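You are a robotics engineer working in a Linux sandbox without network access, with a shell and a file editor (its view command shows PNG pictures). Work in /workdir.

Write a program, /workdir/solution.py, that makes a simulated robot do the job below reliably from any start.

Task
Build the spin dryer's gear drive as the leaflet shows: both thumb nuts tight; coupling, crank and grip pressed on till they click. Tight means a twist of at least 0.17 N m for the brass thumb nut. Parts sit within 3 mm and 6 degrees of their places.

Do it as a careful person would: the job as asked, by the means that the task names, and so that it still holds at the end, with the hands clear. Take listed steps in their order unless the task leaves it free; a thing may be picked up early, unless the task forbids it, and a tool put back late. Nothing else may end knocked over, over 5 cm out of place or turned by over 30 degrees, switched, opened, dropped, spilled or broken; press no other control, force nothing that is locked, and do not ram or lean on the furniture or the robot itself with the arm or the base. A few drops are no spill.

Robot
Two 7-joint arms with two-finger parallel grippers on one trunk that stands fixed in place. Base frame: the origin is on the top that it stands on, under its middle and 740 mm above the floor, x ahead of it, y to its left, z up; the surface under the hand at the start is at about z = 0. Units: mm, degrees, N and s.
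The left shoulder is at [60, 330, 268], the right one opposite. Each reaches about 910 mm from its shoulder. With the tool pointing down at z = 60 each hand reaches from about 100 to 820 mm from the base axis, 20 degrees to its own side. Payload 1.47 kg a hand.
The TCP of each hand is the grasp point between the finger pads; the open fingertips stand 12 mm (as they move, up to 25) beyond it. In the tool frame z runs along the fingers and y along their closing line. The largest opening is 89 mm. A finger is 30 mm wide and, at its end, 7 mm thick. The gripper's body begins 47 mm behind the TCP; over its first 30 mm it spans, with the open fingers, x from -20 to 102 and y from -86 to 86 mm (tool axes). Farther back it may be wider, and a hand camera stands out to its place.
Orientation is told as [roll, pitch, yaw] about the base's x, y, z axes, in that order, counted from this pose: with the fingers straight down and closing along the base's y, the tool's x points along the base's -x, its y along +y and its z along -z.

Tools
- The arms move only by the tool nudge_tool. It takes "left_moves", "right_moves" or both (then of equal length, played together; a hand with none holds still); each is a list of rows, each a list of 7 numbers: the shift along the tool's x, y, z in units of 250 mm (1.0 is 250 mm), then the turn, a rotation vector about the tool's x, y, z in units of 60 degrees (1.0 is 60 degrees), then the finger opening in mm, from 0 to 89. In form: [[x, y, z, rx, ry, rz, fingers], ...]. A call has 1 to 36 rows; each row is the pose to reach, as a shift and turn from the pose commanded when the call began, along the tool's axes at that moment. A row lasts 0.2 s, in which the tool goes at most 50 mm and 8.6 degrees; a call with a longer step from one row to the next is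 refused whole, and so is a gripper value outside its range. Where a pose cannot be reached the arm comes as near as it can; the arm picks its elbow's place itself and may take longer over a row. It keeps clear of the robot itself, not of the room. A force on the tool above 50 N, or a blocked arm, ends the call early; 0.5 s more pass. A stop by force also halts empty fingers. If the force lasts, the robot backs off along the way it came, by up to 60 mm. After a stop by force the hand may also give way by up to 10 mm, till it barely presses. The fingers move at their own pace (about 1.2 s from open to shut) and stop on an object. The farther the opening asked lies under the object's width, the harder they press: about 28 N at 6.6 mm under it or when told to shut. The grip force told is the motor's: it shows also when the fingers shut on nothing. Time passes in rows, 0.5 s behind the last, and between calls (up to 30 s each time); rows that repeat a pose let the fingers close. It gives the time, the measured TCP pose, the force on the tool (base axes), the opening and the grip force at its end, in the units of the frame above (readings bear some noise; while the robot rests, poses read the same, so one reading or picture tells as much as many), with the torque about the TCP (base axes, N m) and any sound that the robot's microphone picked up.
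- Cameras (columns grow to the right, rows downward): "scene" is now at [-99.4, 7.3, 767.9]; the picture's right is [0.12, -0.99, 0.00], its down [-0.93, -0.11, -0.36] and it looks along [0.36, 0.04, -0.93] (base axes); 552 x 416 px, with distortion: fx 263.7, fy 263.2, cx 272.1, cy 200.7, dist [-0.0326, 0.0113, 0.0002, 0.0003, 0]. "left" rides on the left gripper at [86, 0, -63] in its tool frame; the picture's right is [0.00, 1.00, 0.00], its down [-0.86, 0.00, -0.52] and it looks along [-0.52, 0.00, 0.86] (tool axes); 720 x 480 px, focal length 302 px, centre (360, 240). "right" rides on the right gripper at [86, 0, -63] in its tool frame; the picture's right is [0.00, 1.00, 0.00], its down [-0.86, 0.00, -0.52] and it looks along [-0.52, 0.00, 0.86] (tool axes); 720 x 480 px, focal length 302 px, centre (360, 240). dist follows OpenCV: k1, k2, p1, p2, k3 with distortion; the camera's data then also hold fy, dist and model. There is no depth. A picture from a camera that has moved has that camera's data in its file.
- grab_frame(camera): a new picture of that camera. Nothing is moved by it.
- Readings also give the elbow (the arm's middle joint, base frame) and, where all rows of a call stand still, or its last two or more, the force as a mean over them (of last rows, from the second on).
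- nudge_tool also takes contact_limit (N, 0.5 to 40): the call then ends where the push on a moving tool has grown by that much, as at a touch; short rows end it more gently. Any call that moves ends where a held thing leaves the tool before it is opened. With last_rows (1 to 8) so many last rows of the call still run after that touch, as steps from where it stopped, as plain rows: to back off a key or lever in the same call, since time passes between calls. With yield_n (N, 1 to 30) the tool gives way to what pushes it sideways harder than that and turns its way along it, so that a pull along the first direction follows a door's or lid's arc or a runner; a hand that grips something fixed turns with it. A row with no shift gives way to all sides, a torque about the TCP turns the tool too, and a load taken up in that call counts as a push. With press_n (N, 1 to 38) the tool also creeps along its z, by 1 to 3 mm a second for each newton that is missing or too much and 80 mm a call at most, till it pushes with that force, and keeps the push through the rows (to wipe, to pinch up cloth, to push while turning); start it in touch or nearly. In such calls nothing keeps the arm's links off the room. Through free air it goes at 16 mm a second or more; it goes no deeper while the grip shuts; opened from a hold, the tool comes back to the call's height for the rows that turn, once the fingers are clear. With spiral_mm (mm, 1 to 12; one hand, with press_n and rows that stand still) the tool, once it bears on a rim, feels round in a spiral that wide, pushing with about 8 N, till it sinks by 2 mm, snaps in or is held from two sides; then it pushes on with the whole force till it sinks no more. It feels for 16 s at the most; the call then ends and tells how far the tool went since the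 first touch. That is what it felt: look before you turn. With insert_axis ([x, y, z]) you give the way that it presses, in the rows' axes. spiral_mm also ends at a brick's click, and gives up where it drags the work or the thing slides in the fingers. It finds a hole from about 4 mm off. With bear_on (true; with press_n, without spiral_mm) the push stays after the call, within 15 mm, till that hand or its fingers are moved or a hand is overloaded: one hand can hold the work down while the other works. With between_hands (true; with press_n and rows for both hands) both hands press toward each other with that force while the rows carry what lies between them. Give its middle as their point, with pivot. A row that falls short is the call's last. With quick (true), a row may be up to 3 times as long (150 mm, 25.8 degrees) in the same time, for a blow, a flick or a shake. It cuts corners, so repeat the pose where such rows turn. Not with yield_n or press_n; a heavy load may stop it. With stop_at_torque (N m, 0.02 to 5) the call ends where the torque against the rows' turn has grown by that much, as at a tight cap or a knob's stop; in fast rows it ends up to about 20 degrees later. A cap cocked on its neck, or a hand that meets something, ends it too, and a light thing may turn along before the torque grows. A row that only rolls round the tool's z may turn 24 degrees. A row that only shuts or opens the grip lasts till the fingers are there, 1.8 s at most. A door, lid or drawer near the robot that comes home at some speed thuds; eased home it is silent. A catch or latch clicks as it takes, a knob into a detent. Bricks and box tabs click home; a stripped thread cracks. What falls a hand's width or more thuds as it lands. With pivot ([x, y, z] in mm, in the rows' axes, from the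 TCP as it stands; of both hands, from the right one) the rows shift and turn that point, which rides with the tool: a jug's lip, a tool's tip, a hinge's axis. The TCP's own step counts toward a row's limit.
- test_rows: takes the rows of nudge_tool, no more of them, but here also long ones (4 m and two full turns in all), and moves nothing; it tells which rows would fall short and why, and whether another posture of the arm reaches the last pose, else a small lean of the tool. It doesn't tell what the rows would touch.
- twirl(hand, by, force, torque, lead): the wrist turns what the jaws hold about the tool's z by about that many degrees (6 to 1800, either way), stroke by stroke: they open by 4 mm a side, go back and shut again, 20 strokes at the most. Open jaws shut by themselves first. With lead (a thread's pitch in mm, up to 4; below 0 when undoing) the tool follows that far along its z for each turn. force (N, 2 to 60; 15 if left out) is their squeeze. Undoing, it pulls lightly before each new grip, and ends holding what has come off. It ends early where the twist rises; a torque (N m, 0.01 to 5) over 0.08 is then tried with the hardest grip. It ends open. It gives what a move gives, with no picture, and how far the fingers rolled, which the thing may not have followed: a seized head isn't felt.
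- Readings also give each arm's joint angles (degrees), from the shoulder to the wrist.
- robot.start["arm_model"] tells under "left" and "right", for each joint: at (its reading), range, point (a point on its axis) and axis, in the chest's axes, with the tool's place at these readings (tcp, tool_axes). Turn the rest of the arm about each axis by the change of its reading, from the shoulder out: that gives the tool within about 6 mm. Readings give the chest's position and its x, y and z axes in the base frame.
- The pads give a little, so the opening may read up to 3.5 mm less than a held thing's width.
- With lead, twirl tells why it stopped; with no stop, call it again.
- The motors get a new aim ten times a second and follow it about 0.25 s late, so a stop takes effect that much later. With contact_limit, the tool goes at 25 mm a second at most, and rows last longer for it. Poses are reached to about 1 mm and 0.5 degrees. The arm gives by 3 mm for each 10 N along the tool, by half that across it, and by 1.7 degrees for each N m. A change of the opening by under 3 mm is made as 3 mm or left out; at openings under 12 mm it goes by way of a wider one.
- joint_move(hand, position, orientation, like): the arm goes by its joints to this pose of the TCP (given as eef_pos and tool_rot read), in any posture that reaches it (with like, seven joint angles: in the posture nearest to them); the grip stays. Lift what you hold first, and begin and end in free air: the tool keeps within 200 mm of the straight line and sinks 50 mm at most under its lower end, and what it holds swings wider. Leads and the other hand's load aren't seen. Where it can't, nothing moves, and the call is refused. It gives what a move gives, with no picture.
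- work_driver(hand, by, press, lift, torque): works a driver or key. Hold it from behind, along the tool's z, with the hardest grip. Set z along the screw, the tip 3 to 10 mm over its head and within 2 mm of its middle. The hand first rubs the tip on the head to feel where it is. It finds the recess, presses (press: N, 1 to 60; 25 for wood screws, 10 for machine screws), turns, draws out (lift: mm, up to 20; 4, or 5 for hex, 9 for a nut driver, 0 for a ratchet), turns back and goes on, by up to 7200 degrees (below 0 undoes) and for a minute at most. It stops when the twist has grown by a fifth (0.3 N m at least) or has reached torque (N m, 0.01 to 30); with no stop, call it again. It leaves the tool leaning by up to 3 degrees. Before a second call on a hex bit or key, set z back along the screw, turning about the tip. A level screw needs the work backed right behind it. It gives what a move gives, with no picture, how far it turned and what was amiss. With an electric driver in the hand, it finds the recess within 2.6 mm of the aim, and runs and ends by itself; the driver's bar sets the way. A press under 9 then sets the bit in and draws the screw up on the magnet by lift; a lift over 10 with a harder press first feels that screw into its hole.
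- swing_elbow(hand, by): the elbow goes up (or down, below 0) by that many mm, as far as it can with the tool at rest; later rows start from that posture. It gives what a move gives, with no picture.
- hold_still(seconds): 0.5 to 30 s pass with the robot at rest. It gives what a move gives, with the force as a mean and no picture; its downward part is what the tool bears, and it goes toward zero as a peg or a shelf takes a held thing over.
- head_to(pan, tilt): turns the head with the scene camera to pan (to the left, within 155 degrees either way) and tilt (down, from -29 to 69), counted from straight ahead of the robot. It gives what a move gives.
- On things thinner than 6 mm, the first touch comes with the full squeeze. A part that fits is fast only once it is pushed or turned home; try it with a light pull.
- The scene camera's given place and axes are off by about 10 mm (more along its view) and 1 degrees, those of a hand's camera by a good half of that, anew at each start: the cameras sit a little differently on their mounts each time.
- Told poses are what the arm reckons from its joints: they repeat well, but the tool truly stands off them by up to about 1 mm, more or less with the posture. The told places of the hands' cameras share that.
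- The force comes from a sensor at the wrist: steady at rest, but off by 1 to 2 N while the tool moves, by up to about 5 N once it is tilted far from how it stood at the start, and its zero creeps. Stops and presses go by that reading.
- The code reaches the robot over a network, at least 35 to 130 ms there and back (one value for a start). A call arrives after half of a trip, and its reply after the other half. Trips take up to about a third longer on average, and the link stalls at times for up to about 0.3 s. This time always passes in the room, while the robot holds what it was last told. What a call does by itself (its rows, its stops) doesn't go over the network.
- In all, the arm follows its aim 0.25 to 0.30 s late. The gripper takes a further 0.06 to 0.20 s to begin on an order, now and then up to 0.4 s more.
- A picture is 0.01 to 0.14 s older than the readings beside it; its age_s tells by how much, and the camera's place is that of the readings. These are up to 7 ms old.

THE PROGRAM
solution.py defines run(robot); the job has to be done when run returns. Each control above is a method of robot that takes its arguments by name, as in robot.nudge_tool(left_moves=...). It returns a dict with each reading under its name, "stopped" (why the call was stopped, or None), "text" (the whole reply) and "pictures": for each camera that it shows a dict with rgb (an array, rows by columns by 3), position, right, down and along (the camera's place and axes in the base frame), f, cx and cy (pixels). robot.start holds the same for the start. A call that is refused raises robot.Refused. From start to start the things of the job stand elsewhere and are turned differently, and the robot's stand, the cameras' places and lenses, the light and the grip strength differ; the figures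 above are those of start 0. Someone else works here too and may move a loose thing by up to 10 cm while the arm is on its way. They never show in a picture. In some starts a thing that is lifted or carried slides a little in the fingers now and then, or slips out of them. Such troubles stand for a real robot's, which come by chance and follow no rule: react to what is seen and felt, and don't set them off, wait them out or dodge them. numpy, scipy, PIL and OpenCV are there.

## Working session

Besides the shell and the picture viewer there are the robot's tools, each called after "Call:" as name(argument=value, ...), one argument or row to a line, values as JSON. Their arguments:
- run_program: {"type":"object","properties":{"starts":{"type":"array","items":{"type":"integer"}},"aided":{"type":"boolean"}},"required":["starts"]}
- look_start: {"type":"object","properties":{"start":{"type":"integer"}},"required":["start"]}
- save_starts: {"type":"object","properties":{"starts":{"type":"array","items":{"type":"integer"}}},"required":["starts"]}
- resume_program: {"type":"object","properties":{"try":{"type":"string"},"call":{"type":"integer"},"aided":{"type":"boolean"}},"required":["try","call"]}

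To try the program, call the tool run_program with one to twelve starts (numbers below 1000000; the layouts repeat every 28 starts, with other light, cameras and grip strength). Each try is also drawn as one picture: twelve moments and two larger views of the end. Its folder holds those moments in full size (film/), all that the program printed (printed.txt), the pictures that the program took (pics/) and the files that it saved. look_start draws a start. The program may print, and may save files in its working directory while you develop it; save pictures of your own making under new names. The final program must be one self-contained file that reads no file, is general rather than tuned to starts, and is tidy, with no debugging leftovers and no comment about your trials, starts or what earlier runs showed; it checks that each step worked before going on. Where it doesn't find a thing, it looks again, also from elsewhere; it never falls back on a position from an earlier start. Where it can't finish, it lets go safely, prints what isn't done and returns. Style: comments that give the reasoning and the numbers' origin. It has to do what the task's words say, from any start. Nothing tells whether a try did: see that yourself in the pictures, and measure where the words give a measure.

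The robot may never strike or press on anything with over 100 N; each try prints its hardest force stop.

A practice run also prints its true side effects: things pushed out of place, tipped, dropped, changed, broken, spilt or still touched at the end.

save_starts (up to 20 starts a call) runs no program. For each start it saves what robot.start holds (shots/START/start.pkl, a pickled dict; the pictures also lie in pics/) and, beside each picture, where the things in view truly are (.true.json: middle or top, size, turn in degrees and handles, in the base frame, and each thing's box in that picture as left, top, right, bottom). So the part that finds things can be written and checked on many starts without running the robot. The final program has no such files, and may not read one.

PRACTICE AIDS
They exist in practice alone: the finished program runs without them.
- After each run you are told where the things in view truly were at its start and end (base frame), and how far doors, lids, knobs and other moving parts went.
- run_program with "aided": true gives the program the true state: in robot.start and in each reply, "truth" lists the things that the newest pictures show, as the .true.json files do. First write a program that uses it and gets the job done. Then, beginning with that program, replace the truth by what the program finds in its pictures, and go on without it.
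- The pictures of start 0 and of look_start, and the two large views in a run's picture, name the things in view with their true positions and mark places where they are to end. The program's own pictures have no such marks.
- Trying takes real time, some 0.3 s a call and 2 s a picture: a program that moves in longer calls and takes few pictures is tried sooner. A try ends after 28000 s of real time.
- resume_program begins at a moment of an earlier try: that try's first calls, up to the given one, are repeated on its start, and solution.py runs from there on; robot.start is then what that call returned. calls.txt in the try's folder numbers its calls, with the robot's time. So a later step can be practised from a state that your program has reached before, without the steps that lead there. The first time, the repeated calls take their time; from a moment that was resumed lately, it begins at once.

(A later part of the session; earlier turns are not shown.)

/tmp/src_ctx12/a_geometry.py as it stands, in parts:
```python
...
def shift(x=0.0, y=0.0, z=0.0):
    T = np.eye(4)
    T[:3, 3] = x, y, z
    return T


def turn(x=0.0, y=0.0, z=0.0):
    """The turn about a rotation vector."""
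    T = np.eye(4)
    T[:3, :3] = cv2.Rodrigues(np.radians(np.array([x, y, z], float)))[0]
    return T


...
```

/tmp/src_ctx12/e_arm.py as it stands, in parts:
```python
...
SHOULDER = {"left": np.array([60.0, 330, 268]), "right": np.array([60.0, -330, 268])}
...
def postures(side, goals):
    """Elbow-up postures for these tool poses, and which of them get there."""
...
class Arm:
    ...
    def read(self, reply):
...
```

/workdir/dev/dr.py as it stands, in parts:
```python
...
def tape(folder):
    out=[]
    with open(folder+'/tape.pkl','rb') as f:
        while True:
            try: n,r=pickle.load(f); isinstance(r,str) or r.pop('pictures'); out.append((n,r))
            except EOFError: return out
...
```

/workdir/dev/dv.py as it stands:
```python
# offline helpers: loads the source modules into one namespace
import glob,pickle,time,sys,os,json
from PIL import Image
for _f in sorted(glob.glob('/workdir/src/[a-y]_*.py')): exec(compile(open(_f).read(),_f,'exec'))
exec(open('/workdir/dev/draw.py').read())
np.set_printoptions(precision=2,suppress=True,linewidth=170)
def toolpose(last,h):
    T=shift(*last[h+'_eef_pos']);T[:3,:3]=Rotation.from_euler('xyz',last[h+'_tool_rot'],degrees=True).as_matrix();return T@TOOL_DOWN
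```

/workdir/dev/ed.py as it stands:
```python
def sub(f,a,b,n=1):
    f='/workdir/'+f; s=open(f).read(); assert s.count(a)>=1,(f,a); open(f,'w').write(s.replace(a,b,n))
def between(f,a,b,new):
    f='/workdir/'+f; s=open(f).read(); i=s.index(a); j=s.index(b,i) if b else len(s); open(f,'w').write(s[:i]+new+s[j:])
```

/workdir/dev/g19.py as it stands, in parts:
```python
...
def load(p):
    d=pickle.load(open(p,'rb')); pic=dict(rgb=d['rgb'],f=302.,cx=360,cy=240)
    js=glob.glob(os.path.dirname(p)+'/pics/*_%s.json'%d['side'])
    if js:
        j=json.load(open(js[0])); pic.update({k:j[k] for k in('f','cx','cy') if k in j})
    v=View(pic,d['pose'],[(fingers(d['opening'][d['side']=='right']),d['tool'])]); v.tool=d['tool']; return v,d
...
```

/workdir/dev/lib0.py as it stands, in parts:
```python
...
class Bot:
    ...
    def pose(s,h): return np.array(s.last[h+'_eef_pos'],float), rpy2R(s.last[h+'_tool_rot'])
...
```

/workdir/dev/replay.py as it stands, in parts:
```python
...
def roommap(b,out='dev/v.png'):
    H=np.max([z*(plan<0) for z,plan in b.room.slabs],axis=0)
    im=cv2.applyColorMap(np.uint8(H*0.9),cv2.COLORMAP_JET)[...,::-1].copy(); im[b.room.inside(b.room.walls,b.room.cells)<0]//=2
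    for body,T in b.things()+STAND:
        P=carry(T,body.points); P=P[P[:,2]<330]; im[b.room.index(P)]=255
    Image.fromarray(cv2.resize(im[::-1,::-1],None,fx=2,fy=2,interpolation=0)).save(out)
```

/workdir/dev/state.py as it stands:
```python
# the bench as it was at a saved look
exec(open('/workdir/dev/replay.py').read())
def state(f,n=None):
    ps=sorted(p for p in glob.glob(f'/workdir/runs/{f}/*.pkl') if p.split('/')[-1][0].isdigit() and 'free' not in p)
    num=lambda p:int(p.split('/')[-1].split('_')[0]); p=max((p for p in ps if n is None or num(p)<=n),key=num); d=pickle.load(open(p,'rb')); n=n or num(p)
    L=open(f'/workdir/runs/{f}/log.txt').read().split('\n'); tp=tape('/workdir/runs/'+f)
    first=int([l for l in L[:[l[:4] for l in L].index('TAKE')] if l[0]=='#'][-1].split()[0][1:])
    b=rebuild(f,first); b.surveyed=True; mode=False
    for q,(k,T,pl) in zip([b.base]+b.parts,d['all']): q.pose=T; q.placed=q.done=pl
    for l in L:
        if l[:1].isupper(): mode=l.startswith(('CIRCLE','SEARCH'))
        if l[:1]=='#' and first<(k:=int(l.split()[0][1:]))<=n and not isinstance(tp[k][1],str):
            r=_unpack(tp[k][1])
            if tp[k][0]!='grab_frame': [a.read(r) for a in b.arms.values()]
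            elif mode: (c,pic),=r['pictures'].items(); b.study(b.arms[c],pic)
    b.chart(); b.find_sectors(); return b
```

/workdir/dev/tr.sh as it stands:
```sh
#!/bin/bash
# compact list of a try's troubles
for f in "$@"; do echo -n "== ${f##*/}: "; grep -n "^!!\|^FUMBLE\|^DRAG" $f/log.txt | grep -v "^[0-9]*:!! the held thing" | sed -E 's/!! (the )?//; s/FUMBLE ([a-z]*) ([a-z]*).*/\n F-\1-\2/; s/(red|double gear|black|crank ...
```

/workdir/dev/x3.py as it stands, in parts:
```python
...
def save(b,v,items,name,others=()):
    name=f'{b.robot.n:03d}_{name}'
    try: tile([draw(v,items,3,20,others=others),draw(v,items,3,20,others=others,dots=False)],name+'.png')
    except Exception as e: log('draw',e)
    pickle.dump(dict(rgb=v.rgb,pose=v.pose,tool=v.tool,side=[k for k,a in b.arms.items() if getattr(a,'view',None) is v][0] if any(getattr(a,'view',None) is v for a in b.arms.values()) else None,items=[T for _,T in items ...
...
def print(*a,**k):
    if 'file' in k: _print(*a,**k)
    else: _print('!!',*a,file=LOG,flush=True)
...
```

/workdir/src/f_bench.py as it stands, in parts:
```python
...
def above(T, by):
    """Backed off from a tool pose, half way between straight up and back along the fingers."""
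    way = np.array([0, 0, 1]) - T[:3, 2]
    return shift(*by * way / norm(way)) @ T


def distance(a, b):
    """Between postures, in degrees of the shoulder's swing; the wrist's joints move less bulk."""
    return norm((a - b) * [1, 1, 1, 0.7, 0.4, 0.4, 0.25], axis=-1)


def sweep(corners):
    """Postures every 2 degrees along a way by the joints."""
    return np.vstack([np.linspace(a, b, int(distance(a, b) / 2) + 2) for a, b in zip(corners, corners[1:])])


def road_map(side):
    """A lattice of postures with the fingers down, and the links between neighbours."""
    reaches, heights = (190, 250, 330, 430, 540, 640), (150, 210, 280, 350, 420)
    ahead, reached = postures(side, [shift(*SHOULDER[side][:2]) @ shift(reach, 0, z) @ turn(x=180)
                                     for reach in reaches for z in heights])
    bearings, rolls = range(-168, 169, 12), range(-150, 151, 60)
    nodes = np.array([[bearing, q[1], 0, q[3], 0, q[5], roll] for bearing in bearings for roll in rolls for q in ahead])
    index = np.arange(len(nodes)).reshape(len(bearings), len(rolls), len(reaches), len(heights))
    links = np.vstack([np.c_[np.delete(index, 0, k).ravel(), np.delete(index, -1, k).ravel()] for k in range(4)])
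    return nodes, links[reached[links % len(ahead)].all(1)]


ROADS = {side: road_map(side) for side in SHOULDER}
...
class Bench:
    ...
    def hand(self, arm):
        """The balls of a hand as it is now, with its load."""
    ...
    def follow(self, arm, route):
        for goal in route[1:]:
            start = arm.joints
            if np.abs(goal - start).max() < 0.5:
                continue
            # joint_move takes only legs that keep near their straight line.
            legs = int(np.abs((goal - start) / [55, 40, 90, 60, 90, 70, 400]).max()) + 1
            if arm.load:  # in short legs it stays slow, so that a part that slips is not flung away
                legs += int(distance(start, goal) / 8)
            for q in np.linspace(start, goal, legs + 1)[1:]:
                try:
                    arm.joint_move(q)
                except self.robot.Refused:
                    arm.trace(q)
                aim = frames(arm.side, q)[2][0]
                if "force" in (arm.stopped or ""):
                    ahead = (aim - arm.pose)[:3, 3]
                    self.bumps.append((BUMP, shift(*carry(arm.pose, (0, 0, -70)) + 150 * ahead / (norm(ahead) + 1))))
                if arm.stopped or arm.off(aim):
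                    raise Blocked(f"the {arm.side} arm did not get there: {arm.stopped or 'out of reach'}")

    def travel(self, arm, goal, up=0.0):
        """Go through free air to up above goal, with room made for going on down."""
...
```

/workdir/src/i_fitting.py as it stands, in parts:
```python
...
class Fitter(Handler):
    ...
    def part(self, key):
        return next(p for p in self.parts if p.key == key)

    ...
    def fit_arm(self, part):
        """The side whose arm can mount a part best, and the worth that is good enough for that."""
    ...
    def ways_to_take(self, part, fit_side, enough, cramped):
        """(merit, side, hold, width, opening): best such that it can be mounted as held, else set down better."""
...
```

```bash
cd /workdir && dev/tr.sh runs/043*; grep -n -v "^#" runs/043_start182/log.txt | cut -c1-260 | head -30
```

```text
== 043_start171: 149:white slipped;311:bridge gone;321:bridge otherwise;331:bridge gone;341:bridge otherwise;479:nut slipped;513:left arm stop the held thing left the tool;514:nut slipped;779:crank grip otherwise;
== 043_start172: 462:coupling is not on its pin;660:crank grip otherwise;
== 043_start173: 121:spacer gone;511:left arm finds no free way;
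== 043_start174: 383:coupling gone;
== 043_start175: 604:crank grip otherwise;
== 043_start176: 
== 043_start177: 383:nut slipped;586:right arm finds no free way;
== 043_start178: 
== 043_start179: 570:crank grip otherwise;585:crank grip slipped;
== 043_start180: 560:crank grip otherwise;
== 043_start181: 117:spacer gone;662:crank grip otherwise;748:right arm stop the held thing left the tool;749:crank grip slipped;
== 043_start182: 27:left arm finds no free way;30:left arm finds no free way;33:left arm finds no free way;36:left arm finds no free way;39:left arm finds no free way;42:left arm finds no free way;45:left arm finds no free way;48:left arm finds no free way;51:left arm finds no free way;79:left arm finds no free way;
3:SEARCH
7:  found base[ 283. -261.] pinion[ 366. -219.] white[234. -28.] spacer[ 334. -391.] yellow[366. -65.] bridge[ 399. -540.] nut[ 154. -508.] nut[ 418. -274.] coupling[ 175. -256.] crank[ 260. -466.]t90 grip[ 185. -581.]t90
25:TAKE pinion left [ 0.   0.  39.5] lean 0 rate 25.6 cpu 56
27:!! the left arm finds no free way
28:TAKE pinion left [ 0.   0.  39.5] lean 0 rate 25.6 cpu 57
30:!! the left arm finds no free way
31:TAKE pinion left [ 0.   0.  39.5] lean 0 rate 25.6 cpu 59
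33:!! the left arm finds no free way
34:TAKE pinion left [ 0.   0.  39.5] lean 0 rate 25.6 cpu 60
36:!! the left arm finds no free way
37:TAKE pinion left [ 0.   0.  39.5] lean 0 rate 25.6 cpu 62
39:!! the left arm finds no free way
40:TAKE pinion left [ 0.   0.  39.5] lean 0 rate 25.6 cpu 63
42:!! the left arm finds no free way
43:TAKE pinion left [ 0.   0.  39.5] lean 0 rate 22.1 cpu 65
45:!! the left arm finds no free way
46:TAKE pinion left [-8.8  0.  41.7] lean 45 rate 25.5 cpu 68
48:!! the left arm finds no free way
49:TAKE pinion left [ 0.   8.8 41.7] lean 45 rate 14.7 cpu 70
51:!! the left arm finds no free way
52:TAKE pinion right [-0.2 -0.8 42.6] lean 25 rate 25.6 cpu 73
57:  seen pinion [ 366.8 -219.5    0. ] y-8.2 t0.0 d [ 1.  -0.2] m0.69 TRUTH d[-0.2 -0.5  0. ] y-158.0 t0 z[0.0, 56.0]
60:  seen pinion [ 366.5 -220.2    0. ] y-8.6 t0.0 d [-0.2 -0.7] m0.59 TRUTH d[-0.5 -1.2  0. ] y-158.0 t0 z[0.0, 56.0]
66:  held [18.4 -0.2 38. ] m0.50 TRUTH d[ -5.2 -15.5 -77. ] y-158.0 t0 z[77.0, 133.0]
67:SETDOWN pinion left
72:  load [18.5 -0.1 38.3] [-0.  0. -0.] m0.44 TRUTH d[-0.1 -0.5 -0.2] y-150.0 t0 z[19.0, 75.0]
77:TAKE pinion left [ 0.   0.  39.5] lean 0 rate 25.6 cpu 76
79:!! the left arm finds no free way
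```

```bash
cd /workdir && head -26 runs/043_start182/log.txt | cut -c1-200; cat > /tmp/q.py <<'E'
exec(open('/workdir/dev/state.py').read())
b=state('043_start182',36); p=b.part('pinion')
print(b.room.edges,b.room.walls,b.sectors,b.fit_arm(p))
roommap(b)
E
python /tmp/q.py
```

```text
#1 nudge l1[0 0 0 0 0 0 50] | t2 455.9 -79 281.8 / 0 0 0 F -0.2 0 0.1 Tz 0.0 w 49.9 0.0   
#2 nudge r1[0 0 0 0 0 0 50] | t4 68.2 -730.4 286.7 / 0 0 0 F 0 0 0 Tz 0.0 w 49.9 0.1   
SEARCH
#3 joint hand=left | t13 329.8 -138.2 350 / 0 0.3 -150.1 F -0.1 0.1 0.1 Tz 0.0 w 49.9 0.1 q 63 13 -3 80 0 86 90  
#4 joint hand=left | t15 379.9 -224.8 329.7 / 0.1 0.1 -179.9 F 0 0.1 -0.1 Tz 0.0 w 49.9 0.1 q 60 42 1 39 -1 98 60  
#5 grab_ camera=left 
  found base[ 283. -261.] pinion[ 366. -219.] white[234. -28.] spacer[ 334. -391.] yellow[366. -65.] bridge[ 399. -540.] nut[ 154. -508.] nut[ 418. -274.] coupling[ 175. -256.] crank[ 260. -466.]t90 g
#6 grab_ camera=scene 
#7 joint hand=left | t24 550.1 -81.2 330.1 / 0.1 0 19.9 F 0 -0.1 -0.3 Tz 0.0 w 49.9 0.1 q 39 43 3 38 -2 99 -119  
#8 grab_ camera=left 
#9 joint hand=right | t30 192.7 -739.5 349.6 / 0 -0.1 -162.2 F -0.1 0 -0.2 Tz 0.0 w 49.9 0.1 q -66 -9 -6 107 -1 82 -89  
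#10 joint hand=right | t31 320.1 -780.4 330.1 / 0.1 0 -120 F -0.3 -0.3 -0.2 Tz 0.0 w 49.9 0.1 q -59 8 -2 90 0 82 -120  
#11 grab_ camera=right 
#12 joint hand=left | t45 550 -81.3 330 / 0.1 0 20 F -0.3 -0.1 -0.2 Tz 0.0 w 49.9 0.1 q 39 43 3 38 -2 99 -119  
#13 grab_ camera=left 
#14 joint hand=left | t66 614.4 83.8 397.2 / -0.5 0.2 66.1 F -0.3 -0.4 0 Tz 0.0 w 49.9 0.1 q 24 42 -2 28 2 110 -90  
#15 joint hand=right | t68 531.4 -465.5 339.8 / 0 0.2 -145.8 F -0.3 -0.1 -0.3 Tz 0.0 w 49.9 0.1 q -31 2 15 96 0 82 -50  
#16 joint hand=right | t70 466.5 -113.9 346.7 / 0 -0.2 -172.1 F 0 0 0 Tz 0.0 w 49.9 0.0 q 22 -3 6 101 0 82 20  
#17 joint hand=right | t72 192.6 78.7 349.5 / -0.1 -0.1 162.1 F 0.2 -0.3 -0.1 Tz 0.01 w 49.9 0.0 q 69 -10 2 107 0 82 90  
#18 joint hand=right | t74 129.7 63.8 240.2 / -0.2 0 140 F -0.4 -0.1 0 Tz 0.0 w 49.9 0.1 q 80 -14 0 130 0 64 120  
#19 grab_ camera=right 
#20 joint hand=right | t82 280.4 -95.1 203 / 0.1 0.2 -124.6 F -0.4 0 -0.4 Tz 0.01 w 49.9 0.1 q 46 -28 1 148 0 60 -9  
#21 joint hand=right | t85 300.7 -270.9 150 / 0.2 0.2 -29.4 F -0.4 -0.1 0.2 Tz 0.0 w 49.9 0.0 q 15 -42 -2 165 -1 57 -136  
#22 grab_ camera=right 
TAKE pinion left [ 0.   0.  39.5] lean 0 rate 25.6 cpu 56
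#23 nudge l1[0 0 0 0 0 0 28.6] | t95 614.3 83.6 396.7 / -0.4 0.1 65.9 F -0.3 -0.6 -0.2 Tz 0.01 w 28.8 0.0   
[[ -1.   0.  95.]
 [  0.  -1. 955.]
 [  1.   0. 730.]
 [  0.   1. 431.]] [[  0.  -1. 955.]
 [  1.   0. 730.]
 [  0.   1. 431.]] {'left': (np.float64(0.0), np.float64(108.0)), 'right': (np.float64(-180.0), np.float64(180.0))} ('left', 8)
```

View /workdir/dev/v.png

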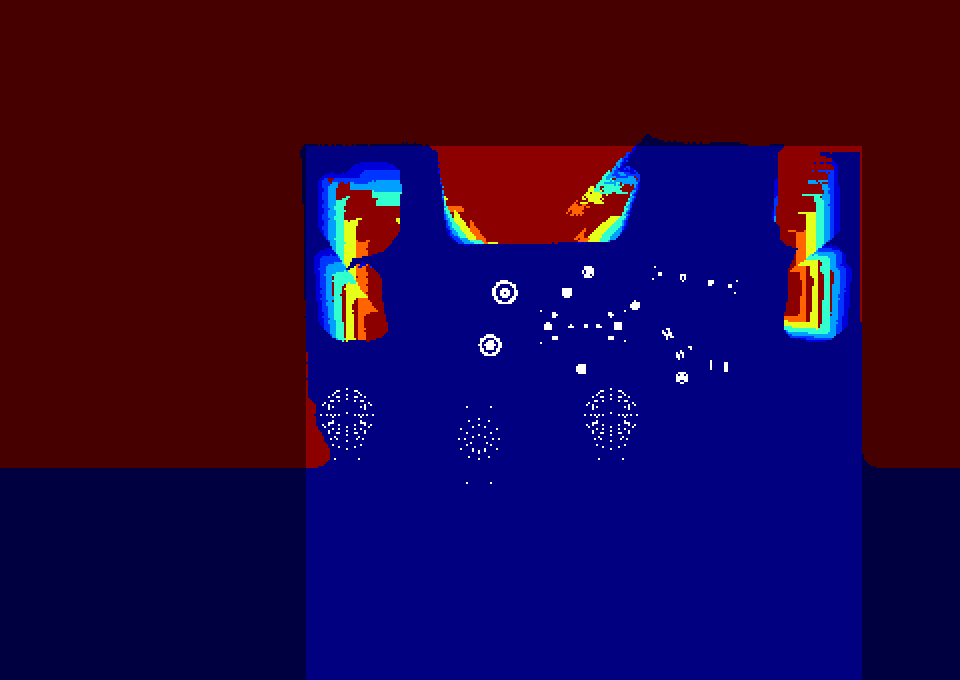

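```bash
cd /workdir && cat > /tmp/q.py <<'E'
exec(open('/workdir/dev/state.py').read())
b=state('043_start182',36); p=b.part('pinion'); tp=tape('runs/043_start182')
for a in b.arms.values(): a.read(tp[23][1])
arm=b.arms['left']; print(arm.joints, b.arms['right'].joints)
nodes,links=ROADS['left']; print(nodes[:30].round()[:,[1,3,5]].T)
air=b.air('left',arm.joints,b.hand(arm)); print(air.round()[0][:18],air.min())
import traceback
_route=Bench.route
def route(s,arm,goal=None,parking=None,round_other=True):
    try: r=_route(s,arm,goal,parking,round_other); print('route',arm.side,goal is None,round_other,len(r)); return r
    except Blocked as e: print('route FAIL',arm.side,goal is None,round_other); raise
Bench.route=route; Bench.follow=lambda s,a,r:setattr(a,'joints',r[-1])
s,e=b.fit_arm(p); ch=b.ways_to_take(p,s,e,False); c=max(ch,key=lambda c:c[0]); print(c[:2],[(round(x[0]),x[1]) for x in ch if x[1]=='right'][:5])
print(postures('left',above(p.pose@c[2],80)))
try: b.travel(arm,p.pose@c[2],80)
except Blocked as e: print(e)
pickle.dump((b.room,[q.pose for q in [b.base]+b.parts]),open('/tmp/s182.pkl','wb')) if 0 else 0
q=arm.joints; d=distance(q,nodes); k=np.argsort(d)[:30]
for i in k: print(nodes[i].round(),d[i].round(),b.air('left',nodes[i],b.hand(arm)).min().round(),b.air('left',sweep([q,nodes[i]]),b.hand(arm)).min().round(),(links==i).sum())
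E
python /tmp/q.py
```

```text
[ 24.6  41.8  -2.2  27.8   1.7 109.9 -90.6] [  15.3  -41.9   -1.7  165.3   -1.1   56.6 -136. ]
[[-62. -63. -61. -56. -50. -41. -46. -47. -44. -40. -21. -26. -29. -29. -26.  -2.  -6.  -9.  -9.  -7.  18.  14.  12.  13.  18.  38.  36.  37.  49.  43.]
 [174. 164. 152. 139. 124. 165. 157. 146. 134. 119. 152. 145. 136. 124. 110. 132. 127. 118. 107.  93. 107. 102.  93.  81.  62.  77.  70.  57.  24.  25.]
 [ 68.  79.  89.  98. 107.  56.  69.  80.  91. 101.  50.  61.  74.  85.  96.  49.  59.  71.  82.  94.  55.  64.  75.  86. 100.  66.  74.  86. 107. 111.]]
[ 32.  97. 151. 153.  82.  94. 113.  82.  97.  56. 185.  81. 129. 164. 115. 135.  66.  72.] 32.36145836429398
(np.float64(109.4006443880767), 'left') []
(array([[  60.83,   36.94,    0.  ,   83.1 ,   -0.  ,   59.96, -127.4 ]]), array([ True]))
route FAIL left False False
the left arm finds no free way
[ 24.  43.   0.  25.   0. 111. -90.] 4.0 32.0 32.0 0
[ 24.  49.   0.  24.   0. 107. -90.] 8.0 27.0 27.0 0
[ 36.  43.   0.  25.   0. 111. -90.] 12.0 34.0 32.0 0
[ 12.  43.   0.  25.   0. 111. -90.] 13.0 13.0 13.0 0
[ 36.  49.   0.  24.   0. 107. -90.] 14.0 34.0 32.0 0
[ 12.  49.   0.  24.   0. 107. -90.] 15.0 -17.0 -17.0 0
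[  24.   43.    0.   25.    0.  111. -150.] 15.0 32.0 32.0 0
[ 24.  43.   0.  25.   0. 111. -30.] 16.0 32.0 32.0 0
[  24.   49.    0.   24.    0.  107. -150.] 17.0 32.0 32.0 0
[ 24.  49.   0.  24.   0. 107. -30.] 17.0 17.0 17.0 0
[  36.   43.    0.   25.    0.  111. -150.] 19.0 34.0 32.0 0
[ 36.  43.   0.  25.   0. 111. -30.] 19.0 34.0 32.0 0
[  12.   43.    0.   25.    0.  111. -150.] 20.0 26.0 26.0 0
[ 12.  43.   0.  25.   0. 111. -30.] 20.0 -7.0 -7.0 0
[  36.   49.    0.   24.    0.  107. -150.] 20.0 34.0 32.0 0
[ 36.  49.   0.  24.   0. 107. -30.] 21.0 34.0 32.0 0
[  12.   49.    0.   24.    0.  107. -150.] 21.0 -5.0 -5.0 0
[ 12.  49.   0.  24.   0. 107. -30.] 21.0 -37.0 -37.0 0
[ 24.  37.   0.  57.   0.  86. -90.] 23.0 -25.0 -25.0 6
[ 48.  43.   0.  25.   0. 111. -90.] 24.0 36.0 32.0 0
[ 48.  49.   0.  24.   0. 107. -90.] 25.0 36.0 32.0 0
[  0.  43.   0.  25.   0. 111. -90.] 25.0 -25.0 -25.0 0
[ 36.  37.   0.  57.   0.  86. -90.] 26.0 -25.0 -25.0 6
[  0.  49.   0.  24.   0. 107. -90.] 26.0 -32.0 -32.0 0
[ 12.  37.   0.  57.   0.  86. -90.] 26.0 -20.0 -20.0 6
[  24.   37.    0.   57.    0.   86. -150.] 28.0 -25.0 -25.0 5
[ 24.  37.   0.  57.   0.  86. -30.] 28.0 -25.0 -25.0 6
[  48.   43.    0.   25.    0.  111. -150.] 28.0 36.0 32.0 0
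[ 48.  43.   0.  25.   0. 111. -30.] 28.0 36.0 32.0 0
[  48.   49.    0.   24.    0.  107. -150.] 29.0 36.0 32.0 0
```

```bash
cd /workdir && grep -n "came_from" src/*.py /tmp/src_ctx11/*.py runs/037_start112/solution.py; diff /tmp/src_ctx11/f_bench.py src/f_bench.py
```

```text
src/e_arm.py:110:        self.came_from = self.joints  # the posture in which its last leg through the room began
src/f_bench.py:176:        nodes = np.vstack([nodes, arm.came_from, arm.joints, arm.joints if goal is None else goal])
/tmp/src_ctx11/e_arm.py:110:        self.came_from = self.joints  # the posture in which its last leg through the room began
/tmp/src_ctx11/f_bench.py:174:        nodes = np.vstack([nodes, arm.came_from, arm.joints, arm.joints if goal is None else goal])
runs/037_start112/solution.py:825:        self.came_from = self.joints  # the posture in which its last leg through the room began
runs/037_start112/solution.py:1110:        nodes = np.vstack([nodes, arm.came_from, arm.joints, arm.joints if goal is None else goal])
17a18
>         self.axis_votes = np.zeros(3)  # which way its axis points, by the looks since it was last lost or taken
26c27,28
<         self.pose, self.placed, self.circled, self.fallen = None, False, [], self.fallen or fallen
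---
>         self.pose, self.placed, self.fallen = None, False, self.fallen or fallen
>         self.circled, self.axis_votes = [], np.zeros(3)
189c191,192
<             return 1 + (lack / 4) ** 2 + 1e5 * (lack > 18)
---
>             fall = middles[:, -1, 2].clip(150) / 150 if arm.load else 1  # a part that slips from high up bounces far
>             return fall ** 2 + (lack / 4) ** 2 + 1e5 * (lack > 18)
246a250,251
>             if arm.load:  # in short legs it stays slow, so that a part that slips is not flung away
>                 legs += int(distance(start, goal) / 8)
```

```bash
cd /workdir && python - <<'E'
exec(open('dev/ed.py').read())
sub('src/f_bench.py','''    ahead, reached = postures(side, [shift(*SHOULDER[side][:2]) @ shift(reach, 0, z) @ turn(x=180)
                                     for reach in reaches for z in heights])
''','''    ahead, _ = postures(side, [shift(*SHOULDER[side][:2]) @ shift(min(reach, 810 - 0.6 * z), 0, z) @ turn(x=180)
                               for reach in reaches for z in heights])  # high up it reaches less far
''')
sub('src/f_bench.py','''    links = np.vstack([np.c_[np.delete(index, 0, k).ravel(), np.delete(index, -1, k).ravel()] for k in range(4)])
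    return nodes, links[reached[links % len(ahead)].all(1)]
''','''    return nodes, np.vstack([np.c_[np.delete(index, 0, k).ravel(), np.delete(index, -1, k).ravel()] for k in range(4)])
''')
sub('src/f_bench.py','''                continue
            # joint_move takes''','''                continue
            arm.came_from = start
            # joint_move takes''')
E
python /tmp/q.py | head -14; for s in 173 177; do grep -n -B12 -A3 "no free way" runs/043_start$s/log.txt | cut -c1-170; done
```

```text
[ 24.6  41.8  -2.2  27.8   1.7 109.9 -90.6] [  15.3  -41.9   -1.7  165.3   -1.1   56.6 -136. ]
[[-62. -63. -61. -56. -50. -41. -46. -47. -44. -40. -21. -26. -29. -29. -26.  -2.  -6.  -9.  -9.  -7.  18.  14.  12.  13.  18.  38.  36.  37.  29.  24.]
 [174. 164. 152. 139. 124. 165. 157. 146. 134. 119. 152. 145. 136. 124. 110. 132. 127. 118. 107.  93. 107. 102.  93.  81.  62.  77.  70.  57.  58.  54.]
 [ 68.  79.  89.  98. 107.  56.  69.  80.  91. 101.  50.  61.  74.  85.  96.  49.  59.  71.  82.  94.  55.  64.  75.  86. 100.  66.  74.  86.  93. 103.]]
[ 32.  97. 151. 153.  82.  94. 113.  82.  97.  56. 185.  81. 129. 164. 115. 135.  66.  72.] 32.36145836429398
(np.float64(109.4006443880767), 'left') []
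(array([[  60.83,   36.94,    0.  ,   83.1 ,   -0.  ,   59.96, -127.4 ]]), array([ True]))
route left False False 3
route right True True 2
[  60.   38.    0.   77.    0.   66. -150.] 8.0 38.0 38.0 5
[ 60.  38.   0.  77.   0.  66. -90.] 11.0 38.0 38.0 6
[  60.   36.    0.   70.    0.   74. -150.] 12.0 38.0 38.0 6
[  72.   38.    0.   77.    0.   66. -150.] 13.0 41.0 38.0 5
[ 60.  36.   0.  70.   0.  74. -90.] 14.0 38.0 38.0 7
499-#384 grab_ camera=left 
500-  seen crank [ 306.  -172.3   12. ] y-178.6 t90.0 d [-4.7 -1.3] m0.60 TRUTH d[ 0.6 -0.7 -0.5] y1.0 t90 z[-4.0, 26.0]
501-#385 nudge l19[16.6 4.5 78.3 -0.4 0 -0.3 23.9] contact_limit=8 | t835 246 -211.6 30 / 0.3 -21.2 91.4 F -0.2 -0.3 0.4 Tz 0.01 w 22.7 0.1   
502-#386 grab_ camera=left 
503-  seen crank [ 306.1 -172.4   12. ] y-179.5 t90.0 d [ 0.2 -0.1] m0.53 TRUTH d[ 0.5 -0.4 -0.5] y1.0 t90 z[-4.0, 26.0]
504-#387 nudge l3[-1.1 0.4 0.4 0.6 0.2 0.8 23.9] contact_limit=8 | t836 245.3 -210.1 30.1 / -0.1 -20.9 90.6 F -0.2 -0.4 0 Tz 0.0 w 22.7 0.0   
505-#388 nudge l1[0 0 0 0 0 0 0] | t838 245.3 -210.2 30.2 / -0.2 -20.9 90.6 F -0.2 -0.5 0.4 Tz 0.01 w 8.1 27.8   
506-#389 grab_ camera=left 
507-#390 nudge l7[-2.2 0 -11.8 0 0 0 0] contact_limit=15 | t840 245.8 -212.4 41.4 / -0.1 -20.9 90.5 F -0.5 -0.3 0 Tz -0.02 w 8.1 27.5   
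508-#391 nudge l7[-12.3 -0.1 -66.6 0 0 0 0] | t842 245.5 -224.6 108.1 / -0.1 -20.9 90.5 F -0.1 -0.6 -0.4 Tz 0.0 w 8.1 27.3   
509-  held [-29.1 -62.3  30.6] m0.59 TRUTH d[  1.4  15.7 -78.5] y1.0 t90 z[74.0, 104.0]
510-SETDOWN crank right
511:!! the left arm finds no free way
512-SETDOWN crank right
513-#392 joint hand=left | t846 248.1 -243.7 118.3 / -3.7 -13.7 106.5 F 0 -0.1 -0.6 Tz 0.0 w 8.1 27.4 q 73 44 1 69 -4 80 1  
514-#393 joint hand=left | t847 252.4 -262.2 132.9 / -3.3 -6.2 121.9 F 0.2 -0.5 -0.1 Tz 0.01 w 8.1 28.4 q 73 41 -1 73 -1 73 14  
574-#447 grab_ camera=right 
575-  seen crank [279. -34.  12.] y-107.6 t90.0 d [ 0.1 -1.5] m0.63 TRUTH d[ 0.2 -0.1 -0.5] y72.0 t90 z[-4.0, 26.0]
576-#448 nudge r19[15.7 1.4 78.8 -0.3 -0.1 -0.4 23.9] contact_limit=8 | t856 296.1 -104.1 29.5 / 0 -21 162.6 F 0.5 -0.3 0.4 Tz 0.02 w 23.7 0.0   
577-#449 grab_ camera=right 
578-  seen crank [279.5 -34.   12. ] y-107.9 t90.0 d [ 0.4 -0. ] m0.62 TRUTH d[ 0.5 -0.2 -0.5] y72.0 t90 z[-4.0, 26.0]
579-#450 nudge r3[-0.1 -0.7 -0.6 0.2 0 0.4 23.9] contact_limit=8 | t857 296.5 -103.2 29.6 / -0.1 -21 162.1 F 0.7 0 0.2 Tz 0.03 w 23.7 0.2   
580-#451 nudge r1[0 0 0 0 0 0 0] | t859 296.8 -103.1 30.7 / -0.1 -21 162.1 F 0.6 0.1 0.6 Tz 0.04 w 8.0 28.2   
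581-#452 grab_ camera=right 
582-#453 nudge r6[-2.2 0 -11.8 0 0 0 0] contact_limit=15 | t861 298.7 -103.8 41.8 / -0.1 -21 162.1 F 0.8 -0.1 0.1 Tz 0.03 w 8.0 27.8   
583-#454 nudge r7[-12.3 -0.1 -66.4 0 0 0 0] | t863 311 -107.4 108.4 / -0.1 -21 162.1 F 0.5 -0.2 -0.2 Tz 0.01 w 8.0 27.4   
584-  held [-29.5 -61.7  31.3] m0.75 TRUTH d[-15.3   5.1 -78.5] y72.0 t90 z[74.0, 103.0]
585-SETDOWN crank right
586:!! the right arm finds no free way
587-SETDOWN crank right
588-#455 joint hand=right | t866 299.6 -88.7 103.9 / -14.5 -24.7 -179.4 F 0.7 -0.2 -0.1 Tz 0.04 w 8.0 28.6 q 28 -3 3 143 30 58 13  
589-#456 joint hand=right | t867 294 -68.6 102.1 / -30.2 -20.6 -162.3 F 0.5 -0.1 -0.2 Tz 0.04 w 8.0 27.5 q 28 -1 2 144 41 58 -11  
```

```bash
cd /workdir && sed -n 300,365p runs/043_start171/log.txt | grep -v "^#" | cut -c1-250;  sed -n 440,490p runs/043_start172/log.txt | cut -c1-220; grep -h -B2 "grip lies otherwise" runs/043*/log.txt | grep seen | cut -c1-200
```

```text
TAKE bridge left [ 0.   0.  26.6] lean 0 rate 25.5 cpu 82
  seen bridge [ 309.6 -170.1   14. ] y-72.7 t0.0 d [0.2 0.5] m0.89 TRUTH d[-0.4 -0.1 -0.5] y-73.0 t0 z[14.0, 21.0]
  seen bridge None d [0. 0.] m0.55 TRUTH d[-0.4 -0.1 -0.5] y-73.0 t0 z[14.0, 21.0]
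!! the silver bridge plate is not where it was
SEARCH
  found base[236.  49.] bridge[ 303. -149.] nut[344.  96.] nut[ 245. -261.] coupling[115.   3.] crank[ 219. -123.]t90 grip[ 311. -340.]t90
TAKE bridge left [ 0.   0.  26.6] lean 0 rate 25.1 cpu 89
  seen bridge [ 309.4 -170.5   14. ] y-72.7 t0.0 d [  6.6 -21. ] m0.90 TRUTH d[-0.6 -0.5 -0.5] y-73.0 t0 z[14.0, 21.0]
!! the silver bridge plate lies otherwise than it seemed
TAKE bridge left [ 0.   0.  26.6] lean 0 rate 25.5 cpu 93
  seen bridge [ 309.2 -170.4   14. ] y-72.7 t0.0 d [-0.2  0.1] m0.91 TRUTH d[-0.8 -0.4 -0.5] y-73.0 t0 z[14.0, 21.0]
  seen bridge None d [0. 0.] m0.17 TRUTH d[-0.8 -0.4 -0.5] y-73.0 t0 z[14.0, 21.0]
!! the silver bridge plate is not where it was
SEARCH
  found base[236.  49.] bridge[ 302. -148.] nut[344.  96.] nut[ 245. -261.] coupling[115.   3.] crank[ 219. -123.]t90 grip[ 311. -340.]t90
TAKE bridge left [ 0.   0.  26.6] lean 0 rate 25.0 cpu 98
  seen bridge [ 309.4 -170.3   14. ] y-72.7 t0.0 d [  7.1 -22.2] m0.91 TRUTH d[-0.6 -0.3 -0.5] y-73.0 t0 z[14.0, 21.0]
!! the silver bridge plate lies otherwise than it seemed
TAKE bridge left [ 0.   0.  26.6] lean 0 rate 25.5 cpu 103
  seen bridge [ 309.1 -170.3   14. ] y-72.7 t0.0 d [-0.3  0. ] m0.90 TRUTH d[-0.9 -0.3 -0.5] y-73.0 t0 z[14.0, 21.0]
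  seen bridge [ 309.7 -170.    14. ] y-72.7 t0.0 d [0.6 0.2] m0.79 TRUTH d[-0.3 -0.  -0.5] y-73.0 t0 z[14.0, 21.0]
  held [ 0.5  0.  27. ] m0.80 TRUTH d[ -0.3   1.  -79.5] y-72.0 t0 z[94.0, 101.0]
MOUNT bridge spin 0 rate 20.1
#332 nudge l2[0.6 1 2.5 0 0 0 0] | t676 317.8 217 96 / 0 -5.9 42.5 F -2.7 -0.7 13.3 Tz 0.03 w 21.6 28.1   
#333 nudge l2[0.5 1 1.9 0 0 0 0] | t677 317.2 217.3 94.1 / -0.1 -5.9 42.5 F -2.6 -2.7 13.4 Tz 0.04 w 21.6 27.5   
#334 nudge l2[0.6 0.4 1.9 0 0 0 0] | t678 316.6 217.2 92.7 / -0.1 -5.9 42.5 F -2.8 -2.7 15.1 Tz 0.03 w 21.6 27.8   
#335 nudge l17[0.3 0.2 1.4 0 0 0 0] | t682 316.6 216.8 92.3 / -0.3 -6.1 42.5 F -2.5 -1 17.1 Tz 0.02 w 21.6 27.5   
#336 nudge l17[-0.1 0.6 0.8 0 0 0 0] | t686 316.9 217.3 91.6 / -0.1 -5.8 42.9 F -2.3 -1.3 19 Tz 0.03 w 21.6 28.0   
#337 nudge l17[0.1 0.5 0.2 0 0 0 0] | t690 316.1 218.4 90.1 / -0.4 -6 42.8 F -0.7 -1.4 13.5 Tz 0.01 w 21.6 28.0   
#338 nudge l2[0.1 -0.4 1.9 0 0 0 0] | t691 316.9 218 89.8 / -0.5 -5.9 42.8 F -2.9 -1.3 18.4 Tz 0.01 w 21.6 28.0   
#339 nudge l17[0.4 0.3 0.4 0 0 0 0] | t695 316.9 217.7 89.4 / -0.3 -5.8 42.8 F -2.4 -0.9 19 Tz 0.02 w 21.6 27.7   
#340 nudge l17[0.2 0.4 0.2 0 0 0 0] | t699 316.8 217.7 89.4 / -0.3 -5.9 42.8 F -1.9 -1.6 18.3 Tz 0.03 w 21.6 27.7   
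#341 nudge l17[0.2 0.2 0.4 0 0 0 0] | t703 316.2 217.6 89.2 / -0.3 -5.9 42.8 F -1.4 -1.3 18.2 Tz 0.01 w 21.6 28.4   
#342 nudge l17[-0.2 0 0.5 0 0 0 0] | t707 316.7 217.8 89 / -0.5 -6.1 42.8 F -2.5 -2 20 Tz 0.01 w 21.6 28.0   
#343 nudge l17[0.3 0.1 -0.1 0 0 0 0] | t711 315.8 217.9 88.9 / -0.5 -5.9 42.8 F -1.2 -1.3 17.8 Tz 0.02 w 21.6 28.1   
#344 nudge l17[-0.2 -0.3 0.6 0 0 0 0] | t715 316.6 217.5 88.8 / -0.4 -6 42.8 F -2.2 -1 20.6 Tz 0.01 w 21.6 27.8   
#345 nudge l17[0 0.3 -0.2 0 0 0 0] | t719 316.4 217.8 88.6 / -0.3 -5.8 42.8 F -1.2 -1.5 18.1 Tz 0.01 w 21.6 28.2   
#346 nudge l17[0 -0.1 0.5 0 0 0 0] | t723 316.6 217.5 88.5 / -0.2 -5.9 42.8 F -2.1 -1.5 20.6 Tz 0.01 w 21.6 28.0   
#347 nudge l17[0 0.2 -0.2 0 0 0 0] | t727 316.5 217.5 88.5 / -0.4 -5.9 42.5 F -2 -0.7 20.6 Tz 0.02 w 21.6 28.1   
#348 nudge l2[-2.1 -4.9 -9.8 0 0 0 0] | t728 316.1 217.5 88.7 / 0.3 -5.5 42.4 F -0.5 -1.5 1.4 Tz 0.02 w 21.6 27.4   
#349 nudge l1[0 0 0 0 0 0 29.6] | t729 316.1 217.5 88.6 / 0.3 -5.5 42.4 F -0.5 -1.4 0.5 Tz 0.02 w 29.6 0.1   
#350 nudge l8[-3.8 0.2 -79.1 0 0 0 29.6] | t732 313.5 215.1 167.7 / 0.3 -5.5 42.4 F -0.3 -1.2 0.3 Tz 0.01 w 29.6 0.1   
#351 grab_ camera=left 
  base [321.2 259.   -0.1] y-95.5 t0.0 m0.70 pinion:-12(0.47) white:-8(0.01) yellow:-27(0.70)
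  INSPECT coupling [-0.1  0.1  0.2] y59.8 t0.0 m0.26 TRUTH d[ 3.5  1.4 -4.9] y-30.0 t32 z[58.0, 86.0]
!! the green coupling is not on its pin
CIRCLE [317. 219.  64.]
#352 joint hand=left | t733 273.9 194.6 169.9 / 0 -0.2 30.1 F -0.4 -1.3 0.5 Tz 0.0 w 29.6 0.0 q 33 -42 -1 162 -1 60 -117  
#353 nudge l1[0 0 0 0 0 0 50] | t734 274 194.5 169.9 / 0 -0.1 30.1 F -0.2 -1.3 0.5 Tz 0.0 w 49.6 0.0   
#354 grab_ camera=left 
#355 joint hand=left | t737 342.5 175.9 169.6 / 0 -0.2 120.1 F -0.1 -1.3 0.5 Tz 0.01 w 49.6 0.1 q 28 -25 0 151 0 54 -31  
#356 grab_ camera=left 
#357 joint hand=left | t740 360.4 244.2 170.1 / 0.2 -0.1 -149.7 F 0.2 -1.1 0.4 Tz 0.01 w 49.6 0.1 q 15 -27 1 153 1 54 45  
#358 grab_ camera=left 
#359 joint hand=left | t742 291.9 262.6 169.5 / 0 -0.2 -59.9 F 0 -1 0.4 Tz 0.01 w 49.6 0.2 q 16 -46 0 164 0 62 136  
#360 grab_ camera=left 
  FREE coupling 0.69 [317.6 219.8  64.8] y-148.0 t30.7 on base [39.4  0.1 64.8] y-52.5 t30.7 TRUTH d[ 0.4 -0.8 -0.3] y-30.0 t32 z[58.0, 86.0] 5s
TAKE coupling left [-3.3 -0.4 28.6] lean 18 rate 18.5 cpu 82
#361 nudge l1[0 0 0 0 0 0 37.7] | t752 292.1 262.5 169.7 / 0 -0.2 -60 F 0 -1 0.4 Tz 0.01 w 37.6 0.0   
#362 joint hand=left | t756 283.2 191.1 164.1 / 0.2 -49.1 39.2 F -0.6 -1.7 -0.4 Tz 0.17 w 37.6 0.1 q 70 -28 0 163 -48 74 -45  
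#363 grab_ camera=left 
  seen coupling [318.1 219.5  64.8] y-148.6 t30.7 d [ 0.6 -0.3] m0.71 TRUTH d[ 0.9 -1.1 -0.3] y-30.0 t32 z[58.0, 86.0]
#364 nudge l19[33.4 -0.2 72.9 0.4 0.1 -0.1 37.7] contact_limit=8 | t761 308.8 212.5 91.3 / -0.4 -49 39.4 F -0.8 -2.1 -0.1 Tz 0.18 w 37.6 0.0   
#365 grab_ camera=left 
  seen coupling [317.6 219.2  64.8] y-147.1 t30.7 d [-0.5 -0.3] m0.51 TRUTH d[ 0.5 -1.5 -0.3] y-30.0 t32 z[58.0, 86.0]
#366 nudge l3[0.6 -0.7 -0.4 -0.7 0 0.2 37.7] contact_limit=8 | t763 308.2 210.9 91.1 / 0.3 -49.1 39.4 F -0.9 -2 -0.3 Tz 0.15 w 37.6 0.0   
#367 nudge l1[0 0 0 0 0 0 0] | t764 308.2 210.6 91 / 0.4 -48.9 39.2 F -0.8 -2 -0.4 Tz 0.16 w 21.6 28.5   
#368 grab_ camera=left 
#369 nudge l6[-5 0 -10.9 0 0 0 0] contact_limit=15 | t766 305 208.4 101.8 / 0.4 -48.9 39.2 F -0.8 -2 -0.5 Tz 0.16 w 21.6 28.2   
#370 nudge l7[-25.8 0.2 -56.7 0 0 0 0] | t768 284.9 191.3 158.4 / 0.4 -48.9 39.3 F -0.4 -1.8 -0.8 Tz 0.18 w 21.6 27.2   
  held [11.4 -0.2 26.6] m0.35 TRUTH d[ 24.1  19.  -67.3] y-31.0 t32 z[125.0, 154.0]
SETDOWN coupling right
#371 joint hand=left | t770 289.9 190.6 154.6 / -3.2 -44.8 53.4 F -0.7 -2 -0.4 Tz 0.13 w 21.6 27.8 q 67 -23 -3 158 -44 72 -39  
#372 joint hand=left | t771 296.8 187.8 150.5 / -5.2 -40.6 65.8 F -0.5 -1.8 -0.3 Tz 0.1 w 21.6 28.0 q 61 -19 -2 154 -39 71 -35  
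  seen grip [ 314.4 -304.    10.9] y-3.5 t90.0 d [ 3.6 35.6] m0.65 TRUTH d[-0.8  0.  -0.1] y-93.0 t90 z[0.0, 22.0]
  seen grip [ 88.2 -94.7  10.9] y-4.7 t90.0 d [ 0.3 32. ] m0.74 TRUTH d[-0.4 -1.6 -0.1] y-95.0 t90 z[0.0, 22.0]
  seen grip [ 116.  -490.9   10.9] y140.5 t90.0 d [-20.9 -25.4] m0.77 TRUTH d[ 0.  -0.3 -0.1] y50.0 t90 z[0.0, 22.0]
  seen grip [ 426.  -282.3   10.9] y-28.3 t90.0 d [16.5 29.9] m0.76 TRUTH d[ 0.   0.  -0.1] y-118.0 t90 z[0.0, 22.0]
  seen grip [ 162.5 -206.7   10.9] y-147.4 t90.0 d [ 16.1 -29.7] m0.77 TRUTH d[ 0.3 -0.7 -0.1] y122.0 t90 z[0.0, 22.0]
  seen grip [ 160.6 -389.3   10.9] y-76.9 t90.0 d [32.   6.6] m0.74 TRUTH d[ 0.2  0.4 -0.1] y-167.0 t90 z[0.0, 22.0]
```

```bash
cd /workdir && ls runs/043_start171/*bridge_seen.png; sed -n 420,439p runs/043_start172/log.txt | cut -c1-200; cat dev/mm.py; python - <<'E'
exec(open('/workdir/dev/dv.py').read())
fs=sorted(glob.glob('runs/043_start171/*bridge_seen.pkl'))
ims=[]
for f in (fs[1],fs[4],fs[7]):
    d=pickle.load(open(f,'rb')); ims.append(d['rgb'])
d=pickle.load(open(sorted(glob.glob('runs/043_start172/*coupling_load.pkl'))[0],'rb')); ims.append(d['rgb'])
Image.fromarray(np.vstack([np.hstack(ims[:2]),np.hstack(ims[2:])])).save('dev/v.png')
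E
```

```text
runs/043_start171/239_bridge_seen.png
runs/043_start171/241_bridge_seen.png
runs/043_start171/246_bridge_seen.png
runs/043_start171/250_bridge_seen.png
runs/043_start171/252_bridge_seen.png
runs/043_start171/257_bridge_seen.png
runs/043_start171/261_bridge_seen.png
runs/043_start171/263_bridge_seen.png
#318 grab_ camera=left 
#319 nudge l6[0 0 -12 0 0 0 0] contact_limit=15 | t656 385.1 169.4 40.2 / 0.1 0.1 150.1 F -0.6 -1.4 0.3 Tz -0.01 w 21.6 27.6   
#320 nudge l7[0.1 0.1 -68.1 0 0 0 0] | t658 384.8 169.8 108.7 / 0.1 0.1 150.1 F -0.5 -1.4 0 Tz -0.01 w 21.6 27.8   
  held [-0.3  0.2 28.6] m0.24 TRUTH d[ -3.7   1.2 -80. ] y68.0 t0 z[80.0, 96.0]
MOUNT coupling spin 60 rate 19.3
#321 joint hand=left | t660 372.7 180.1 124.4 / -0.2 -0.1 128.4 F -0.4 -1.3 0.2 Tz -0.01 w 21.6 27.9 q 26 -14 0 151 0 44 -26  
#322 joint hand=left | t661 360.3 190.4 137.7 / 0.1 0 107.3 F -0.4 -1.6 0.4 Tz 0.01 w 21.6 27.7 q 24 -19 1 152 0 47 -48  
#323 joint hand=left | t663 347.2 199.1 149.1 / 0 -0.4 85.7 F -0.6 -1.4 0.3 Tz 0.0 w 21.6 27.9 q 24 -24 0 154 0 50 -70  
#324 joint hand=left | t664 332.9 209.5 158.8 / 0.1 -0.1 64 F -0.6 -1.3 0.1 Tz -0.01 w 21.6 28.1 q 24 -29 0 156 0 53 -92  
#325 joint hand=left | t665 318.3 218.4 167.8 / 0.1 0.3 42.7 F -0.3 -1.5 0.2 Tz 0.0 w 21.6 27.9 q 24 -34 -1 158 0 57 -114  
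#326 nudge l14[-0.4 0.2 59.4 0 -0.2 0.1 0] contact_limit=6 | t668 318 218.9 108.3 / -0.1 -0.1 42.3 F -0.6 -1.3 0.4 Tz 0.0 w 21.6 28.4   
#327 grab_ camera=left 
  load [ 1.5  0.1 33.5] [0.  5.7 0. ] m0.37 TRUTH d[ 3.7  2.6 -5.5] y-40.0 t0 z[80.0, 96.0]
  base [321.4 259.1   0.1] y-95.6 t0.0 m0.66 pinion:-15(1.28) white:-8(0.01) yellow:-26(0.65)
#328 nudge l5[1.9 0.5 3.7 -0.2 -5.5 -0.2 0] contact_limit=6 | t671 317 218 104.6 / 0.3 -5.7 42.5 F -0.4 -1.6 0.3 Tz 0.03 w 21.6 28.1   
  insert to z 92.6
#329 nudge l10[1.5 -0.1 14.9 0 0 0 0] contact_limit=4 | t673 316.9 217.9 96.4 / 0.3 -5.7 42.5 F -0.5 -1.2 0.8 Tz 0.02 w 21.6 27.6  STOP row 7 (left hand): touch 
  gap 3.8 side [-0.1 -0.1]
#330 nudge l2[0.2 0 2.5 0 0 0 0] | t674 317.4 217.6 96.5 / 0.2 -5.8 42.5 F -1.3 -0.8 4.6 Tz 0.01 w 21.6 27.4   
#331 nudge l2[0.4 0.4 2.5 0 0 0 0] | t675 317.9 217.3 96.7 / 0.1 -5.8 42.5 F -2.6 0 11.1 Tz 0.02 w 21.6 28.0   
# montage of saved overlays from several runs: mm.py run:NNN ...
import sys,glob,numpy as np,cv2
from PIL import Image
exec(open('/workdir/dev/draw.py').read().split('def tile')[1].join(['def tile','']))
ims=[]
for a in sys.argv[1:]:
    f,n=a.split(':'); p=sorted(glob.glob(f'/workdir/runs/{f}/{n}*.png'))[0]; im=np.array(Image.open(p).convert('RGB'))
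    s=min(1,420/max(im.shape[:2])); im=cv2.resize(im,None,fx=s,fy=s,interpolation=cv2.INTER_AREA).copy()
    cv2.putText(im,a.replace('_start','.'),(3,14),0,.5,(255,255,0),1); ims.append(im)
tile(ims,'/workdir/dev/v.png')
```

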